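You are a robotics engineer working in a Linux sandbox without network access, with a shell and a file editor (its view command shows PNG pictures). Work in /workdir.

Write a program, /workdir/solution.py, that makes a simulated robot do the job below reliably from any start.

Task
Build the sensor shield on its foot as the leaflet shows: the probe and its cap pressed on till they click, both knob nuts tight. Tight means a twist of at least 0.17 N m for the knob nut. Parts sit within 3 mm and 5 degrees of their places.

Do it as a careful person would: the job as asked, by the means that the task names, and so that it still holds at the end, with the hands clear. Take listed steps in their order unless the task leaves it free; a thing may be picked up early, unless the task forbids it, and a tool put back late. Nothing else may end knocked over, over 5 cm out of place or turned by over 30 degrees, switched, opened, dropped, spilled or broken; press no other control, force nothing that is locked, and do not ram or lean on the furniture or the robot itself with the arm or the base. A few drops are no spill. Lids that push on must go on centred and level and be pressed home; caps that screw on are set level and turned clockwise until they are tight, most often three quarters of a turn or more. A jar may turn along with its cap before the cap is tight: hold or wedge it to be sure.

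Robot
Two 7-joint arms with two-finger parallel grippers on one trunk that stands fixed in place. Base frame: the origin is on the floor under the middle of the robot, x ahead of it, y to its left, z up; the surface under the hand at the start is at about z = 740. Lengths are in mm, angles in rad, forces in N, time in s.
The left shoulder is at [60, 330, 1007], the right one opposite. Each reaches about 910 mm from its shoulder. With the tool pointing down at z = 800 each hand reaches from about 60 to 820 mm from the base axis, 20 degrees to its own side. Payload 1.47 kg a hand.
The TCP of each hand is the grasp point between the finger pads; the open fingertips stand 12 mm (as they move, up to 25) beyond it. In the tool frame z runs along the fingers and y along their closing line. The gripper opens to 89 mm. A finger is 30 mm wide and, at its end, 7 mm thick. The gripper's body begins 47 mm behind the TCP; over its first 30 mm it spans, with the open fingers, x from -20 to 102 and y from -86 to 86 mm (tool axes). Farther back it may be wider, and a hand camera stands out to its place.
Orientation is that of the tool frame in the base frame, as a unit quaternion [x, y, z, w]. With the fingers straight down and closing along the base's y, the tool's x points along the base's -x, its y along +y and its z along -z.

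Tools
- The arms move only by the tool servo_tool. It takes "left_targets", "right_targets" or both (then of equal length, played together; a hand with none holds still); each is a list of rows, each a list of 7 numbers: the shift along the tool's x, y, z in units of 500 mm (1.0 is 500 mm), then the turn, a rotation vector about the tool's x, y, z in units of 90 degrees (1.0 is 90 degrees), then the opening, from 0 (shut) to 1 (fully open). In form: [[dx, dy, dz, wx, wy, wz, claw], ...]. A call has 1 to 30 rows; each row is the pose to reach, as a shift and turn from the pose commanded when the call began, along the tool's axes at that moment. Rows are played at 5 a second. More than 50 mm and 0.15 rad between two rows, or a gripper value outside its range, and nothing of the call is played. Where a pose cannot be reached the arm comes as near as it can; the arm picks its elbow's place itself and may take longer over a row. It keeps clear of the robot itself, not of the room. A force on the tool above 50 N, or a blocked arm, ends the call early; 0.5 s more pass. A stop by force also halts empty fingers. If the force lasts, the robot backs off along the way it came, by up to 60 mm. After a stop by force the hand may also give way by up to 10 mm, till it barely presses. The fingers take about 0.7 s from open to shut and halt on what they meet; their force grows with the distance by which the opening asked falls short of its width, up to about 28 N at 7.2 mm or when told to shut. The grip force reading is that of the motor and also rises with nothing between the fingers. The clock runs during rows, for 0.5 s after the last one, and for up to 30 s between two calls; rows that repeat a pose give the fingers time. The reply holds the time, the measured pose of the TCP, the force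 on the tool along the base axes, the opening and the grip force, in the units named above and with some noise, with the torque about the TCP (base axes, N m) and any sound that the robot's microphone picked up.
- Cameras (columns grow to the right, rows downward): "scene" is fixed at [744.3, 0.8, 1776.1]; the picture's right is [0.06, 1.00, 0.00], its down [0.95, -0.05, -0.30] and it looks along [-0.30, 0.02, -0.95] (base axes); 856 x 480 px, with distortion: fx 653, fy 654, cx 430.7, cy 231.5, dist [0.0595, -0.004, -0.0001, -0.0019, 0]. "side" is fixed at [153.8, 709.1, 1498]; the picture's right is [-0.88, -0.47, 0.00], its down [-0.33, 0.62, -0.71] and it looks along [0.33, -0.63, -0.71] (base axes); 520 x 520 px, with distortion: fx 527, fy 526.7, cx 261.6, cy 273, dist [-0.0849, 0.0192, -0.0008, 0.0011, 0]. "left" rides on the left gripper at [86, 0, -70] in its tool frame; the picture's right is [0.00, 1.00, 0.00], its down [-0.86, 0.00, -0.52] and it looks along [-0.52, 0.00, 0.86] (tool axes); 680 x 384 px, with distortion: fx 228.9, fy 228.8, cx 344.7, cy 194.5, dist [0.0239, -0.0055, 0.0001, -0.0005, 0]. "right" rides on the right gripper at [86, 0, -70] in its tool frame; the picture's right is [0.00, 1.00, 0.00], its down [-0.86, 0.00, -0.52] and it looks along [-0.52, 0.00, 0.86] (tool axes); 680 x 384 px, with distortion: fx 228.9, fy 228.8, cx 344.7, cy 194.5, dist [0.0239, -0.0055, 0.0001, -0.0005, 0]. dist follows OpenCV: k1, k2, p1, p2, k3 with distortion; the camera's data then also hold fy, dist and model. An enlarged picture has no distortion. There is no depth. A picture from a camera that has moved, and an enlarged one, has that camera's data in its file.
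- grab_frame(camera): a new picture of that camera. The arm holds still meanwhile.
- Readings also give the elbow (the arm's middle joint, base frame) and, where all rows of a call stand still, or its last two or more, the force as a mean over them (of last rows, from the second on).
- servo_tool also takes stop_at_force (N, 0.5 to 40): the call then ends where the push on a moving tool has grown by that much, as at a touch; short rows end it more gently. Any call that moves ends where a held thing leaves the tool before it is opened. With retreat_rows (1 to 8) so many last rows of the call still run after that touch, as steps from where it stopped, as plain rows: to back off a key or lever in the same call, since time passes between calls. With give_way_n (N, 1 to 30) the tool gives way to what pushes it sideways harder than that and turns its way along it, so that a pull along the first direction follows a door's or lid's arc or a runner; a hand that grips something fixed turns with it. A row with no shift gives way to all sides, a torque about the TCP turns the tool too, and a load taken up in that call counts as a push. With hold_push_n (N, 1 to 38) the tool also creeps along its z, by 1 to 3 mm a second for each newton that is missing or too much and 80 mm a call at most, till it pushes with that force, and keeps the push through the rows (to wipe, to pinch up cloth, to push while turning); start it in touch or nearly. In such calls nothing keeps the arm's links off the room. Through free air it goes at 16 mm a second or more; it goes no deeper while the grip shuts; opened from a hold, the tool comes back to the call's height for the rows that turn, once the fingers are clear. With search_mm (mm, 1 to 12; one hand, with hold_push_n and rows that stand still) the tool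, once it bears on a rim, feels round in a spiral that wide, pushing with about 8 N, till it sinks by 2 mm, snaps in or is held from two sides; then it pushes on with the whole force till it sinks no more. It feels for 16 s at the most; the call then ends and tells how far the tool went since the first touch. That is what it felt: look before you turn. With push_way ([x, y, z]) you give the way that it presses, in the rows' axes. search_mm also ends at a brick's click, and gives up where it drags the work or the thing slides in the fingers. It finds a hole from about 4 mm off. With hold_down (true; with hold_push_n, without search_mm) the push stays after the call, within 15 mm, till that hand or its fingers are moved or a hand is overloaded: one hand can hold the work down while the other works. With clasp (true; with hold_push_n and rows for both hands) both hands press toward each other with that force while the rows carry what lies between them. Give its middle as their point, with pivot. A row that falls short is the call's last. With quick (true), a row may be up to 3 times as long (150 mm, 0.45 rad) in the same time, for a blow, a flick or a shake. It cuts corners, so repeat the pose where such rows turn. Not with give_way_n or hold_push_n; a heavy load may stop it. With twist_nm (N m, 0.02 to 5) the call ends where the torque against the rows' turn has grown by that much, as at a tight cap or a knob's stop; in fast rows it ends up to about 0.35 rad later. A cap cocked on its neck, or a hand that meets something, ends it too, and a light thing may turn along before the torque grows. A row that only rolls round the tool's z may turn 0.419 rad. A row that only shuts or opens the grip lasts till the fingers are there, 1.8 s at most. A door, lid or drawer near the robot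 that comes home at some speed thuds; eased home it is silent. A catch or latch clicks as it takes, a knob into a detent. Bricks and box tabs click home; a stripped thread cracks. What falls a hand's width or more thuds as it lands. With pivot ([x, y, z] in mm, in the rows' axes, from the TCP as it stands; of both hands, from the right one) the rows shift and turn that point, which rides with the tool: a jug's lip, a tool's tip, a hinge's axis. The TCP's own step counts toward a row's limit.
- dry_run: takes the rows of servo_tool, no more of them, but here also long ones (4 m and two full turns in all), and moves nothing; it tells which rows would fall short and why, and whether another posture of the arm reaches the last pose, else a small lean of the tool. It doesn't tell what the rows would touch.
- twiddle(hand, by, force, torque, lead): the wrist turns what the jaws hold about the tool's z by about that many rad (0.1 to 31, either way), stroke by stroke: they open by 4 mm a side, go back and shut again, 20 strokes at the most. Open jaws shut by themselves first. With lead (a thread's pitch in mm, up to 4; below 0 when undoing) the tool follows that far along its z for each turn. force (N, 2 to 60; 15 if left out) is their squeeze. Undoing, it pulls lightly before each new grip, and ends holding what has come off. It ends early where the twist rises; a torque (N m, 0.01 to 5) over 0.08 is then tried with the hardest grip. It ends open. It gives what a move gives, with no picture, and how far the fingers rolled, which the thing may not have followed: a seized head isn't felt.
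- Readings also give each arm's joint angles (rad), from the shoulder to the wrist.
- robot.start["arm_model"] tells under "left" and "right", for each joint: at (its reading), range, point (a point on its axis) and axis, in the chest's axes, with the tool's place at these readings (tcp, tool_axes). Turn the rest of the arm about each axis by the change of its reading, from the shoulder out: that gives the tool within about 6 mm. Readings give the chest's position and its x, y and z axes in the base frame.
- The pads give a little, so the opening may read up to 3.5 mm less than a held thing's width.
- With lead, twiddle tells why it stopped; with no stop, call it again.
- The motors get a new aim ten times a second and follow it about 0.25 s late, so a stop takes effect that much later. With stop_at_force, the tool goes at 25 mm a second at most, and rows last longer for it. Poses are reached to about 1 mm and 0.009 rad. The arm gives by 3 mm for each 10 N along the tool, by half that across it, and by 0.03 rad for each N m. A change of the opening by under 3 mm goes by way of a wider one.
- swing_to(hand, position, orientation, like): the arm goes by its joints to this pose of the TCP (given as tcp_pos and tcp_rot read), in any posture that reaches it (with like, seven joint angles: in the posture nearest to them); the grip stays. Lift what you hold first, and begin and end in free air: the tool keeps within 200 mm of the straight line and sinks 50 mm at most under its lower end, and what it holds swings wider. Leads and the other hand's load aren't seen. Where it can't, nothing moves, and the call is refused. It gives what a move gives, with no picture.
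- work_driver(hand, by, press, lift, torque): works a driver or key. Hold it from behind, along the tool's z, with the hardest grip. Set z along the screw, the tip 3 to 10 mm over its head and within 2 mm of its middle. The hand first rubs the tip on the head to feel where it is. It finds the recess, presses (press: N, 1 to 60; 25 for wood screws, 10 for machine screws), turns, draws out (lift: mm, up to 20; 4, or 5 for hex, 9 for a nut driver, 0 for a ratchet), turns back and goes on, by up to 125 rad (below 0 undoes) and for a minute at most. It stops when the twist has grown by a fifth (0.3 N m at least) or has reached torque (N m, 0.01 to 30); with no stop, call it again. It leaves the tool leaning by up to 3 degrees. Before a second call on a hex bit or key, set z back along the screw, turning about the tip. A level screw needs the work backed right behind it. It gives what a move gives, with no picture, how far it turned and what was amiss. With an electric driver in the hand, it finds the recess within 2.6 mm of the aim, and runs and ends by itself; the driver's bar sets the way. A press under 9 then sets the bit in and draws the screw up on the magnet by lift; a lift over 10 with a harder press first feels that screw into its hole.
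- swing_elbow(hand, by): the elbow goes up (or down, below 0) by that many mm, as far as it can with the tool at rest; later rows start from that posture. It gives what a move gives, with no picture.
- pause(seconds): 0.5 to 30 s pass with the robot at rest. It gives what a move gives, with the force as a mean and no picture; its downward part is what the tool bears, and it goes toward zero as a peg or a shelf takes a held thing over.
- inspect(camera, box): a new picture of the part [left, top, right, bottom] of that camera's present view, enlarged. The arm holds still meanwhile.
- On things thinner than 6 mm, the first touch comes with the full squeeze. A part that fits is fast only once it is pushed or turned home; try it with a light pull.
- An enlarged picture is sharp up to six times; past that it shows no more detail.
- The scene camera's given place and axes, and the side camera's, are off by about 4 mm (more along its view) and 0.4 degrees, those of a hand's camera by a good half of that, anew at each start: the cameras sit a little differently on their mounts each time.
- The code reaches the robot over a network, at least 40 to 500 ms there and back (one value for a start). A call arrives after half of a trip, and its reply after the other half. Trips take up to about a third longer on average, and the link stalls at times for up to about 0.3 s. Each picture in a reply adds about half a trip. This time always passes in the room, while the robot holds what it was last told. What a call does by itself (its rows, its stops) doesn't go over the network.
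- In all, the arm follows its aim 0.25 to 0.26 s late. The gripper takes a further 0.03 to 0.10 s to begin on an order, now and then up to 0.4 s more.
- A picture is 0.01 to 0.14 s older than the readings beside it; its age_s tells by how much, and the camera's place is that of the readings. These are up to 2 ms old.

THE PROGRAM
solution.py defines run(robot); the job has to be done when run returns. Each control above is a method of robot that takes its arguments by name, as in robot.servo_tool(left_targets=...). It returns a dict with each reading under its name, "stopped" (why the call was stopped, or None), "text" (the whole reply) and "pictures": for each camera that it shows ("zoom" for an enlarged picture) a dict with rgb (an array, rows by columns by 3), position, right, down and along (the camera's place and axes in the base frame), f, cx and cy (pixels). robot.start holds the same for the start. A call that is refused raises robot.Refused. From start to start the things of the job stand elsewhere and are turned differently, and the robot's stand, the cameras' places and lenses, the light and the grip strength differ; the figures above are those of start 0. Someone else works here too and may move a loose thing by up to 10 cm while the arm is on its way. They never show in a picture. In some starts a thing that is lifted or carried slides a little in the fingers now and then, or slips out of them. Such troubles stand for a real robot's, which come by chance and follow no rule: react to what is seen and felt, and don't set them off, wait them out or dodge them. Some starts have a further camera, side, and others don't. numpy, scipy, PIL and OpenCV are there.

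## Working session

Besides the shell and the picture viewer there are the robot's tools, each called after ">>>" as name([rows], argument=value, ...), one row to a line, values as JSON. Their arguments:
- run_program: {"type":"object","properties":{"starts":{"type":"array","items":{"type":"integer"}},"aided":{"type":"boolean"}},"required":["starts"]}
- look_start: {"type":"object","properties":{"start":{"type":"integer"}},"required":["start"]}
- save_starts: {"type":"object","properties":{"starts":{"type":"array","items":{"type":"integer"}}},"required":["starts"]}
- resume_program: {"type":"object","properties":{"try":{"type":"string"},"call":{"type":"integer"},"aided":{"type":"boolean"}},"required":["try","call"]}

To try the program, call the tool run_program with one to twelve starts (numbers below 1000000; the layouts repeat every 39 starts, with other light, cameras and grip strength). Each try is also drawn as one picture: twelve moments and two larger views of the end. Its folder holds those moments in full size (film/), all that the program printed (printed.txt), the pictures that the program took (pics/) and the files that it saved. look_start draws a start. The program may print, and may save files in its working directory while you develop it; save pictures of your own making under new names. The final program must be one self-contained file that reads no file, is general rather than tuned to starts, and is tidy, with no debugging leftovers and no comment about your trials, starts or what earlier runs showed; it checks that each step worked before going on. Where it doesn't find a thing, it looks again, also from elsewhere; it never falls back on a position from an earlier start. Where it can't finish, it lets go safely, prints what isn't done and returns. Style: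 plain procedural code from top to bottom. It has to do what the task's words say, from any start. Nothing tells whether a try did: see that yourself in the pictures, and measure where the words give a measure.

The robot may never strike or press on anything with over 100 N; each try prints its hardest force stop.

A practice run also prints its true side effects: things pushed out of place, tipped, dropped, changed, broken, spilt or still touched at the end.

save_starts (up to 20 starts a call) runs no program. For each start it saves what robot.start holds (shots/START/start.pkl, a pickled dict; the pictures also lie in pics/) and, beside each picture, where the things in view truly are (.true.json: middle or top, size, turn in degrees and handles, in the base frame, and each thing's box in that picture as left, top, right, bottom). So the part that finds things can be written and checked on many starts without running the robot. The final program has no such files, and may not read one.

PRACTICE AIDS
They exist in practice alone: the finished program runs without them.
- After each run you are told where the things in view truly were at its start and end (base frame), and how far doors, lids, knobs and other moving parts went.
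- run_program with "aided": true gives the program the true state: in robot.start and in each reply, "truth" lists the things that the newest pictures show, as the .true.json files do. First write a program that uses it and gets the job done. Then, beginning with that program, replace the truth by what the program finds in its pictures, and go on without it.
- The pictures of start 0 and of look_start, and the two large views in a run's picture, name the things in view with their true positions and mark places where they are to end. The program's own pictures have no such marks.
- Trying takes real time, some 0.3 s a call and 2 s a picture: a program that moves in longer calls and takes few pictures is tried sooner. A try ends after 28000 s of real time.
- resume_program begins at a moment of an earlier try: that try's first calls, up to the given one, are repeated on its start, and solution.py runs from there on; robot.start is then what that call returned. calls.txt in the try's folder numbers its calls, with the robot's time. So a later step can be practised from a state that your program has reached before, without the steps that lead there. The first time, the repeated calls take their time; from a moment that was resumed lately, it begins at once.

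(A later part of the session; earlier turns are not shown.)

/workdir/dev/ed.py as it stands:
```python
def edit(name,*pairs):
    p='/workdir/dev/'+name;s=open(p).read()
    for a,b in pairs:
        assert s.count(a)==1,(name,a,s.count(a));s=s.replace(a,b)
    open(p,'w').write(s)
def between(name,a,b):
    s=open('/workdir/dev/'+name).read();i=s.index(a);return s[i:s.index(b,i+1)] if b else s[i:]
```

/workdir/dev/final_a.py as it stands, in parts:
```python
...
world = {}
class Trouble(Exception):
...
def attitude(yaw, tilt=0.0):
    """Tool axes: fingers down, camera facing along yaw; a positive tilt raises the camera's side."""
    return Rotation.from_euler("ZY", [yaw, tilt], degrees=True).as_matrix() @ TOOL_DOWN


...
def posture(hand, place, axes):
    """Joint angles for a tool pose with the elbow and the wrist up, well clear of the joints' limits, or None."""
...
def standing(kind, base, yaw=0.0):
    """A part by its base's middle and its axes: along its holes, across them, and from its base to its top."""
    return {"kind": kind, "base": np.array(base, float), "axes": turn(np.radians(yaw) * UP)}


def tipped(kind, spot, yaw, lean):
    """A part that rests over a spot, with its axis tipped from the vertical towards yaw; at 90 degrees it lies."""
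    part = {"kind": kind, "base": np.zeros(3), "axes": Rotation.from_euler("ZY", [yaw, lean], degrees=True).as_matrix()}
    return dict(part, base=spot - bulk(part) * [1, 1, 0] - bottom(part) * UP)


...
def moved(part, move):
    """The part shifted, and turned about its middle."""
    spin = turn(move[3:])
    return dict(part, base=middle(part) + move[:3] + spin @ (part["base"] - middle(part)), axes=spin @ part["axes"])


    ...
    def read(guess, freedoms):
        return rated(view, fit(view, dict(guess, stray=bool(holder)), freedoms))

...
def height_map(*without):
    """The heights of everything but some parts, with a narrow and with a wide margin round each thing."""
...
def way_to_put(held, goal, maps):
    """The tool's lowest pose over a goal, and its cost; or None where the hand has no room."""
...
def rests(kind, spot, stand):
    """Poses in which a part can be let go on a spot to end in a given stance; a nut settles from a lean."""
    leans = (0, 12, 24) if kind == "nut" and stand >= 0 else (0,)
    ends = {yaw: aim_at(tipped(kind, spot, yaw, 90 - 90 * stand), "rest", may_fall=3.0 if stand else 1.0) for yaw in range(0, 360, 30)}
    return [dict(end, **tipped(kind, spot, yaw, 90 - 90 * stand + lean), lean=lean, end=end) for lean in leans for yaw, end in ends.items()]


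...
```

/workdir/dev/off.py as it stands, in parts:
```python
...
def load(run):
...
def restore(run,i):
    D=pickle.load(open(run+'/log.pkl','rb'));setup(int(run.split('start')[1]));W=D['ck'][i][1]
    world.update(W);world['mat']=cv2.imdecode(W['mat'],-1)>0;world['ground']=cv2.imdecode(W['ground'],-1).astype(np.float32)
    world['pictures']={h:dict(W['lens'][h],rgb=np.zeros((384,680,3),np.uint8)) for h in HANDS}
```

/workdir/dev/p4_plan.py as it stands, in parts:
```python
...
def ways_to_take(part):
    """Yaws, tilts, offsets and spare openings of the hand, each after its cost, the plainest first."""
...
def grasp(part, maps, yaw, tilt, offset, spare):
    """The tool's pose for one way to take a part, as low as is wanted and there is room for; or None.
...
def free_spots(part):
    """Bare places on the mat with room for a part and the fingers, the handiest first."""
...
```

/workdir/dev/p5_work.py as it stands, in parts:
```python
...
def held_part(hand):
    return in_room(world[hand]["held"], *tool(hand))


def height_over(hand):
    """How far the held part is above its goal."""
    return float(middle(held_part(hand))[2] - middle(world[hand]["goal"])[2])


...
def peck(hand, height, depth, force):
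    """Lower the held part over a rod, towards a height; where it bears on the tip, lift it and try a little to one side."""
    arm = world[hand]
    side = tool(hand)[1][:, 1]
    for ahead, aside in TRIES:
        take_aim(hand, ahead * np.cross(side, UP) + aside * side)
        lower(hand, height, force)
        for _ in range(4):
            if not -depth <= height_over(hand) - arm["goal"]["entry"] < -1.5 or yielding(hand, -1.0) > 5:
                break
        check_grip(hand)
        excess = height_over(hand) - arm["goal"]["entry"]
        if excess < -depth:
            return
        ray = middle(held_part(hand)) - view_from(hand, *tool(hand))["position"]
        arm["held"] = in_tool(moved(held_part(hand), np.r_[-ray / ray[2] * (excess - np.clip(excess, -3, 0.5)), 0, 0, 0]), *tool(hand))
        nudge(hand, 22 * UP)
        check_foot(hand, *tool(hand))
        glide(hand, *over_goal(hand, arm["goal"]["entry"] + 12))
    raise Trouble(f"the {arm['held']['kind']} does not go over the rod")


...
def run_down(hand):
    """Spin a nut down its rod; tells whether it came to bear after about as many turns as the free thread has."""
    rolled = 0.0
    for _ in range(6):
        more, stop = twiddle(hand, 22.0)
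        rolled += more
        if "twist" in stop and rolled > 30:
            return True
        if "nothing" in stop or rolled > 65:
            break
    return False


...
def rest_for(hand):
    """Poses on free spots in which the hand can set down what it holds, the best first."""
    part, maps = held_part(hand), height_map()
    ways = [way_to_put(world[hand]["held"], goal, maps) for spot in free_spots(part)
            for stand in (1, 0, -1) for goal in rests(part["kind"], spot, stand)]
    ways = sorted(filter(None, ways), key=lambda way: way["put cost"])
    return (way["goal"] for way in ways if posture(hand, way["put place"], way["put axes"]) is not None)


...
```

>>> resume_program(try="030_start147", call=674)

```text
start 147: the program ran to its end; ended at 1389 s after 243 calls; force stops 0; side effects: rs spacer5 is still touched; picture: runs/032_start147/film.png
truly, at the start (base frame, mm): shield spacer middle [539.0, -17.0, 759.0], turned 125.0 degrees; shield spacer middle [389.0, -76.0, 746.0], turned 81.0 degrees; louvre ring middle [485.0, 285.0, 763.0], turned -90.0 degrees; shield spacer middle [443.0, 199.0, 759.0], turned -60.0 degrees; shield spacer middle [458.0, -273.0, 759.0], turned -24.0 degrees; louvre ring middle [485.0, 435.0, 763.0], turned -90.0 degrees; shield spacer middle [381.0, -220.0, 748.0], turned -107.0 degrees; shield spacer middle [742.0, -239.0, 746.0], turned 112.0 degrees; louvre ring middle [635.0, 285.0, 763.0], turned -90.0 degrees; shield spacer middle [728.0, -94.0, 746.0], turned 87.0 degrees; shield spacer middle [390.0, 109.0, 748.0], turned -177.0 degrees; louvre ring middle [635.0, 435.0, 763.0], turned -90.0 degrees; shield spacer middle [380.0, -169.0, 748.0], turned 136.0 degrees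; shield spacer middle [611.0, -273.0, 759.0], turned 125.0 degrees; shield roof middle [630.0, -50.0, 764.0], turned -90.0 degrees; temperature probe middle [490.0, 61.0, 775.0], turned 104.0 degrees
truly, at the end (base frame, mm): shield spacer middle [581.0, 157.0, 848.0], turned -69.0 degrees; louvre ring middle [581.0, 119.0, 801.0], turned -91.0 degrees; louvre ring middle [580.0, 119.0, 838.0], turned -91.0 degrees; shield spacer middle [580.0, 84.0, 883.0], turned 113.0 degrees; louvre ring middle [581.0, 121.0, 783.0], turned -91.0 degrees; louvre ring middle [580.0, 119.0, 820.0], turned -91.0 degrees; shield roof middle [630.0, -50.0, 764.0], turned -90.0 degrees; probe cap middle [580.0, 120.0, 808.0], turned -41.0 degrees; knob nut middle [538.0, -304.0, 751.0], turned -168.0 degrees; knob nut middle [741.0, -183.0, 751.0], turned 92.0 degrees; shield foot middle [580.0, 120.0, 810.0], turned -91.0 degrees; green project board middle [560.0, 120.0, 749.0], turned -90.0 degrees; shield leaflet middle [860.0, 187.0, 873.0], turned -92.0 degrees; yellow duster middle [516.0, 621.0, 760.0]; cloth basket middle [515.0, 695.0, 765.0], turned -90.0 degrees; green wiping cloth middle [517.0, 776.0, 760.0]
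, -0.4, 4.1]
      [ 0.6  2.2 -2.5] F[-1.6, 0.9, 4.3]
      [ 0.6  2.1 -2.5] F[0.4, -0.2, 5.9]
      [ 0.6  2.1 -2.5] F[0.3, -0.1, 7.7]
      [ 0.5  2.  -2.6] F[1.5, 0.5, 8.3]
      [ 0.5  2.1 -2.6] F[0.7, -0.9, 10.6] FAIL w 12.7
aim (0, -1.6) at [ 0.  -1.4  3.1] -> [  0.1  -1.5 -10.6]  ON w 12.7
aim (0.8, -0.9) at [ 1.1 -1.5  3. ] -> [ 0.6 -0.3 -3. ] STOP
      [ 0.6 -0.6 -3.6] F[-0.3, -0.4, 0.3]
      [ 0.6 -0.5 -3.6] F[-0.7, -0.1, 3.3]
      [ 0.7 -0.5 -5.8] F[-0.1, 0.3, 0.0]
      [ 0.4 -0.5 -6.8] F[0.8, 0.2, -0.1]
      [ 0.6 -0.5 -7.6] F[-0.1, -0.2, 0.7] ON w 12.7
aim (0, 0.8) at [0.2 0.8 2.5] -> [ 0.4  0.2 -3.5] STOP
      [ 0.5  0.3 -3.4] F[0.1, -0.6, 1.6]
      [ 0.5  0.2 -3.6] F[-0.2, -1.6, 4.2]
      [-0.5 -0.1 -5.8] F[-0.4, 0.3, 0.8]
      [-0.6  0.  -7.4] F[0.6, -0.8, -1.0] ON w 12.7
aim (1.5, 0) at [2.2 0.  3.9] -> [ 3.2  0.3 -2.4] STOP
      [ 2.4  0.  -2.5] F[-0.8, 0.0, 0.6]
      [ 2.4  0.  -2.6] F[-0.5, -1.4, 2.2]
      [ 2.5 -0.1 -2.6] F[-1.6, 1.0, 3.7]
      [ 2.4 -0.1 -2.7] F[0.1, -1.5, 6.5]
      [ 2.3  0.  -2.7] F[0.1, 0.3, 6.5]
      [ 2.2  0.  -2.9] F[-0.4, -0.1, 6.7]
      [ 1.5  0.  -3.4] F[-0.4, -0.2, 8.2] FAIL w 12.7
aim (0, 2.2) at [-0.4  2.6  2.6] -> [-0.2  2.6 -2.4] STOP
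      [-0.3  2.5 -2.5] F[1.6, 0.1, 3.2]
      [-0.3  2.6 -2.4] F[-0.1, -1.1, 4.6]
      [-0.3  2.6 -2.5] F[-1.0, -1.7, 6.8]
      [-0.3  2.6 -2.5] F[1.3, 1.0, 6.3]
      [-0.2  2.7 -2.5] F[-0.6, -0.1, 8.2]
      [-0.1  2.8 -2.5] F[1.1, 0.9, 10.0] FAIL w 12.7
aim (0.6, 1.3) at [0.7 1.3 2.6] -> [ 1.2  1.8 -2.6] STOP
      [ 1.3  1.8 -2.6] F[-1.1, -0.3, 3.2]
      [ 1.3  1.8 -2.6] F[0.0, 1.0, 3.0]
      [ 1.2  1.8 -2.6] F[1.2, 1.1, 4.5]
      [ 1.3  1.8 -2.6] F[-1.2, -1.6, 5.4]
      [ 1.4  1.9 -2.7] F[-0.2, 0.6, 8.2]
      [ 1.4  1.9 -2.7] F[-0.4, -0.3, 9.3] FAIL w 12.7
aim (0, 1.0) at [-0.2  1.   3.4] -> [-1.1  1.  -2.4] STOP
      [-1.   1.1 -2.3] F[0.0, -1.6, 3.9]
      [-0.9  1.2 -2.4] F[-1.2, -0.9, 5.2]
      [-0.9  1.2 -2.4] F[-0.6, 0.4, 5.2]
      [-0.7  1.3 -2.4] F[-1.0, -1.1, 7.2]
      [-0.7  1.3 -2.5] F[-0.9, -0.5, 9.1] FAIL w 12.7
aim (-0.8, -0.9) at [-1.  -1.1  3.4] -> [-1.7 -1.  -3.2] STOP
      [-1.5 -1.1 -3.5] F[-0.5, -0.7, 3.0]
      [-0.8 -1.3 -5.4] F[1.7, 0.1, 1.1]
      [-0.9 -1.4 -8.6] F[1.3, 0.6, -0.6] ON w 12.7
aim (0, 0) at [ 0.1 -0.1  2.5] -> [ 0.1 -0.6 -4.2] STOP
      [ 0.  -0.4 -3.6] F[-1.1, 0.0, 2.4]
      [ 0.3 -0.5 -7. ] F[0.1, -0.4, 0.1]
      [ 0.4 -0.4 -6.7] F[-0.1, -0.4, 0.1]
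      [ 0.2 -0.6 -8. ] F[0.1, 0.0, 0.9] ON w 12.7
```

```bash
cd /workdir; cp dev/final_a.py solution.py; cat runs/032_start147/printed.txt
```

```text
aim (0.6, 1.3) at [0.8 0.5 3.1] -> [ 0.8  0.3 -3.3] STOP
      [ 0.7  0.5 -3.4] F[-0.6, 0.3, 1.8]
      [ 0.6  0.3 -3.6] F[-0.3, -0.5, 4.4]
      [ 0.5  0.2 -3.8] F[-0.6, 0.6, 3.0]
      [ 0.7 -0.8 -7.2] F[-0.9, -1.3, -0.3] ON w 12.7
aim (0, 1.2) at [-0.3  1.1  3.3] -> [-0.2  0.1 -3.7] STOP
      [-1.   0.  -3.3] F[1.0, 0.4, -0.1]
      [-0.8  0.  -3.6] F[0.6, -0.1, 3.0]
      [-0.6 -0.4 -6.9] F[0.7, -0.3, -0.2]
      [-0.6 -0.4 -6.7] F[0.5, 0.2, -0.3]
      [-0.7 -0.3 -7.7] F[0.2, -0.1, 0.7] ON w 12.7
aim (0, -1.2) at [-0.7 -1.8  2.8] -> [ -0.9  -1.3 -11.3]  ON w 12.7
aim (1.2, 0) at [ 1.2 -0.1  2.3] -> [  0.1  -0.3 -10.2]  ON w 12.7
aim (-1.2, 0) at [-1.1  0.7  2.3] -> [-0.5 -0.1 -3.9] STOP
      [-0.7 -0.3 -3.8] F[2.0, 0.0, 1.4]
      [-0.6 -0.2 -6.3] F[0.2, -0.6, 0.5]
      [ 0.1  0.  -7.4] F[-0.2, -0.8, -0.1] ON w 12.7
aim (0.9, 0.9) at [0.8 1.  3. ] -> [ 0.2  0.  -4.2] STOP
      [ 0.3  0.  -4.9] F[-0.4, 0.9, -0.5]
      [-0.5 -0.7 -6.6] F[0.5, 0.6, 0.0]
      [-0.4 -0.9 -7.6] F[0.4, -0.8, 0.7] ON w 12.7
aim (-0.9, 0.9) at [-1.   0.8  3.3] -> [-1.   0.4 -3. ] STOP
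      [-1.   0.2 -3.1] F[1.5, -1.2, 2.9]
      [-0.9  0.1 -3.3] F[0.8, -0.6, 3.7]
      [-0.8  0.  -3.5] F[0.8, -1.2, 4.6]
      [ 0.  -0.5 -6.7] F[-0.1, -0.3, -0.5]
      [-0.1 -0.8 -7.5] F[0.5, 0.3, -0.2] ON w 12.7
aim (0, 1.6) at [-0.1  1.6  3.1] -> [-0.4  2.  -2.6] STOP
      [-0.2  1.9 -2.5] F[-0.4, -0.2, 2.4]
      [ 0.5  2.2 -2.4] F[-0.3, -0.4, 4.1]
      [ 0.6  2.2 -2.5] F[-1.6, 0.9, 4.3]
      [ 0.6  2.1 -2.5] F[0.4, -0.2, 5.9]
      [ 0.6  2.1 -2.5] F[0.3, -0.1, 7.7]
      [ 0.5  2.  -2.6] F[1.5, 0.5, 8.3]
      [ 0.5  2.1 -2.6] F[0.7, -0.9, 10.6] FAIL w 12.7
aim (0, -1.6) at [ 0.  -1.4  3.1] -> [  0.1  -1.5 -10.6]  ON w 12.7
aim (0.8, -0.9) at [ 1.1 -1.5  3. ] -> [ 0.6 -0.3 -3. ] STOP
      [ 0.6 -0.6 -3.6] F[-0.3, -0.4, 0.3]
      [ 0.6 -0.5 -3.6] F[-0.7, -0.1, 3.3]
      [ 0.7 -0.5 -5.8] F[-0.1, 0.3, 0.0]
      [ 0.4 -0.5 -6.8] F[0.8, 0.2, -0.1]
      [ 0.6 -0.5 -7.6] F[-0.1, -0.2, 0.7] ON w 12.7
aim (0, 0.8) at [0.2 0.8 2.5] -> [ 0.4  0.2 -3.5] STOP
      [ 0.5  0.3 -3.4] F[0.1, -0.6, 1.6]
      [ 0.5  0.2 -3.6] F[-0.2, -1.6, 4.2]
      [-0.5 -0.1 -5.8] F[-0.4, 0.3, 0.8]
      [-0.6  0.  -7.4] F[0.6, -0.8, -1.0] ON w 12.7
aim (1.5, 0) at [2.2 0.  3.9] -> [ 3.2  0.3 -2.4] STOP
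      [ 2.4  0.  -2.5] F[-0.8, 0.0, 0.6]
      [ 2.4  0.  -2.6] F[-0.5, -1.4, 2.2]
      [ 2.5 -0.1 -2.6] F[-1.6, 1.0, 3.7]
      [ 2.4 -0.1 -2.7] F[0.1, -1.5, 6.5]
      [ 2.3  0.  -2.7] F[0.1, 0.3, 6.5]
      [ 2.2  0.  -2.9] F[-0.4, -0.1, 6.7]
      [ 1.5  0.  -3.4] F[-0.4, -0.2, 8.2] FAIL w 12.7
aim (0, 2.2) at [-0.4  2.6  2.6] -> [-0.2  2.6 -2.4] STOP
      [-0.3  2.5 -2.5] F[1.6, 0.1, 3.2]
      [-0.3  2.6 -2.4] F[-0.1, -1.1, 4.6]
      [-0.3  2.6 -2.5] F[-1.0, -1.7, 6.8]
      [-0.3  2.6 -2.5] F[1.3, 1.0, 6.3]
      [-0.2  2.7 -2.5] F[-0.6, -0.1, 8.2]
      [-0.1  2.8 -2.5] F[1.1, 0.9, 10.0] FAIL w 12.7
aim (0.6, 1.3) at [0.7 1.3 2.6] -> [ 1.2  1.8 -2.6] STOP
      [ 1.3  1.8 -2.6] F[-1.1, -0.3, 3.2]
      [ 1.3  1.8 -2.6] F[0.0, 1.0, 3.0]
      [ 1.2  1.8 -2.6] F[1.2, 1.1, 4.5]
      [ 1.3  1.8 -2.6] F[-1.2, -1.6, 5.4]
      [ 1.4  1.9 -2.7] F[-0.2, 0.6, 8.2]
      [ 1.4  1.9 -2.7] F[-0.4, -0.3, 9.3] FAIL w 12.7
aim (0, 1.0) at [-0.2  1.   3.4] -> [-1.1  1.  -2.4] STOP
      [-1.   1.1 -2.3] F[0.0, -1.6, 3.9]
      [-0.9  1.2 -2.4] F[-1.2, -0.9, 5.2]
      [-0.9  1.2 -2.4] F[-0.6, 0.4, 5.2]
      [-0.7  1.3 -2.4] F[-1.0, -1.1, 7.2]
      [-0.7  1.3 -2.5] F[-0.9, -0.5, 9.1] FAIL w 12.7
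aim (-0.8, -0.9) at [-1.  -1.1  3.4] -> [-1.7 -1.  -3.2] STOP
      [-1.5 -1.1 -3.5] F[-0.5, -0.7, 3.0]
      [-0.8 -1.3 -5.4] F[1.7, 0.1, 1.1]
      [-0.9 -1.4 -8.6] F[1.3, 0.6, -0.6] ON w 12.7
aim (0, 0) at [ 0.1 -0.1  2.5] -> [ 0.1 -0.6 -4.2] STOP
      [ 0.  -0.4 -3.6] F[-1.1, 0.0, 2.4]
      [ 0.3 -0.5 -7. ] F[0.1, -0.4, 0.1]
      [ 0.4 -0.4 -6.7] F[-0.1, -0.4, 0.1]
      [ 0.2 -0.6 -8. ] F[0.1, 0.0, 0.9] ON w 12.7
```

```bash
cd /workdir; cat runs/031_start147/pics/727_zoom.json; echo; cat > dev/t28.py <<'E'
exec(open('/workdir/dev/off.py').read())
run=sys.argv[1]
D=pickle.load(open(run+'/log.pkl','rb'))
for ck in (3,14):
    restore(run,ck); print('built',len(world['built']))
    for hand in ('right',):
      for kind,stand in (('spacer',0),('spacer',1),('nut',1),('nut',0),('cap',0),('probe',0),('ring',1)):
        spot=free_spots(standing(kind,[500,-100,751]))[0]
        part=dict(tipped(kind,spot,180,90-90*stand),rating=.5)
        takes=[t for t in (grasp(part,height_map(),*w) for c,*w in ways_to_take(part)[:60]) if t]
        take=takes[0]; row=[]
        for dx,dz,rot in ((0,0,0),(1,-1,0),(2,-2,3),(2,-2,-3),(-3,0,8),(0,-4,0),(3,2,-15)):
            held=moved(take['held'],np.r_[dx,0,dz,0,np.radians(rot),0])
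            place=world['built'][0]['base']+[0,-57,135]
            axes=attitude(90,90 if stand==0 else 0)
            world[hand+'_tcp_pos']=place.tolist(); world[hand+'_tcp_rot']=Rotation.from_matrix(axes).as_quat().tolist(); world[hand]['offset']=np.zeros(3)
            world[hand]['held']=held
            row.append(len(list(itertools.islice(rest_for(hand),9))))
        print(kind,stand,take['held']['base'].round(1),row)
E
time python dev/t28.py runs/028_start118
```

```text
{"position": [580.1, -5.8, 967.1], "right": [1.0, 0.0079, -0.0025], "down": [0.0019, -0.5129, -0.8584], "along": [-0.0081, 0.8584, -0.5129], "f": 1367.0, "cx": 367.7, "cy": 266.9, "age_s": 0.107}
built 4
spacer 0 [ 8.   0.  19.3] [9, 9, 0, 0, 0, 0, 0]
spacer 1 [ 0.   0.  28.1] [9, 9, 9, 9, 9, 9, 9]
nut 1 [ 0.   0.  32.1] [9, 9, 9, 9, 9, 9, 9]
nut 0 [10.9  0.  15. ] [9, 9, 0, 0, 9, 0, 0]
cap 0 [13.5  0.  16.9] [9, 9, 0, 0, 0, 0, 0]
probe 0 [13.   0.  18.3] [9, 9, 0, 0, 3, 0, 9]
ring 1 [ 0.   0.  38.5] [9, 9, 9, 9, 9, 9, 9]
built 15
spacer 0 [ 8.   0.  26.1] [9, 9, 9, 9, 9, 9, 9]
spacer 1 [ 0.   0.  28.1] [9, 9, 9, 9, 9, 9, 9]
nut 1 [ 0.   0.  32.1] [9, 9, 9, 9, 9, 9, 9]
nut 0 [10.9  0.  23.4] [9, 9, 9, 9, 9, 9, 9]
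cap 0 [13.5  0.  23.7] [9, 9, 9, 9, 9, 9, 9]
probe 0 [13.   0.  25.1] [9, 9, 9, 9, 9, 9, 9]
ring 1 [ 0.   0.  38.5] [9, 9, 9, 9, 9, 9, 9]
real	0m29.429s
user	0m27.529s
sys	0m1.941s
```

```bash
cd /workdir; python - <<'E'
exec(open('/workdir/dev/ed.py').read())
edit('p5_work.py',('''    """Poses on free spots in which the hand can set down what it holds, the best first."""
    part, maps = held_part(hand), height_map()
    ways = [way_to_put(world[hand]["held"], goal, maps) for spot in free_spots(part)
            for stand in (1, 0, -1) for goal in rests(part["kind"], spot, stand)]
    ways = sorted(filter(None, ways), key=lambda way: way["put cost"])
    return (way["goal"] for way in ways if posture(hand, way["put place"], way["put axes"]) is not None)
''','''    """Poses on free spots in which the hand can set down what it holds: the best first, then those that leave it a short fall."""
    part, maps = held_part(hand), height_map()
    goals = [goal for spot in free_spots(part) for stand in (1, 0, -1) for goal in rests(part["kind"], spot, stand)]
    for fall in (0, 7):
        ways = (way_to_put(world[hand]["held"], dict(goal, **{"may fall": goal["may fall"] + fall}), maps) for goal in goals)
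        for way in sorted(filter(None, ways), key=lambda way: way["put cost"]):
            if posture(hand, way["put place"], way["put axes"]) is not None:
                yield way["goal"]
'''),('''        for _ in range(4):
            if not -depth <= height_over(hand)''','''        for _ in range(6):
            if not -depth <= height_over(hand)'''))
E
sed -i 's/for ck in (3,14)/for ck in (3,)/' dev/t28.py; time python dev/t28.py runs/028_start118
cat dev/p[1-5]_*.py > solution.py; python -c "import solution"; cp solution.py dev/final_b.py; diff dev/final_a.py dev/final_b.py
```

```text
built 4
spacer 0 [ 8.   0.  19.3] [9, 9, 9, 9, 9, 9, 9]
spacer 1 [ 0.   0.  28.1] [9, 9, 9, 9, 9, 9, 9]
nut 1 [ 0.   0.  32.1] [9, 9, 9, 9, 9, 9, 9]
nut 0 [10.9  0.  15. ] [9, 9, 9, 9, 9, 9, 9]
cap 0 [13.5  0.  16.9] [9, 9, 9, 9, 9, 9, 9]
probe 0 [13.   0.  18.3] [9, 9, 9, 9, 9, 9, 9]
ring 1 [ 0.   0.  38.5] [9, 9, 9, 9, 9, 9, 9]
1750c1750
<         for _ in range(4):
---
>         for _ in range(6):
1916c1916
<     """Poses on free spots in which the hand can set down what it holds, the best first."""
---
>     """Poses on free spots in which the hand can set down what it holds: the best first, then those that leave it a short fall."""
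1918,1921c1918,1923
<     ways = [way_to_put(world[hand]["held"], goal, maps) for spot in free_spots(part)
<             for stand in (1, 0, -1) for goal in rests(part["kind"], spot, stand)]
<     ways = sorted(filter(None, ways), key=lambda way: way["put cost"])
<     return (way["goal"] for way in ways if posture(hand, way["put place"], way["put axes"]) is not None)
---
>     goals = [goal for spot in free_spots(part) for stand in (1, 0, -1) for goal in rests(part["kind"], spot, stand)]
>     for fall in (0, 7):
>         ways = (way_to_put(world[hand]["held"], dict(goal, **{"may fall": goal["may fall"] + fall}), maps) for goal in goals)
>         for way in sorted(filter(None, ways), key=lambda way: way["put cost"]):
>             if posture(hand, way["put place"], way["put axes"]) is not None:
>                 yield way["goal"]
real	0m15.988s
user	0m15.034s
sys	0m1.082s
```

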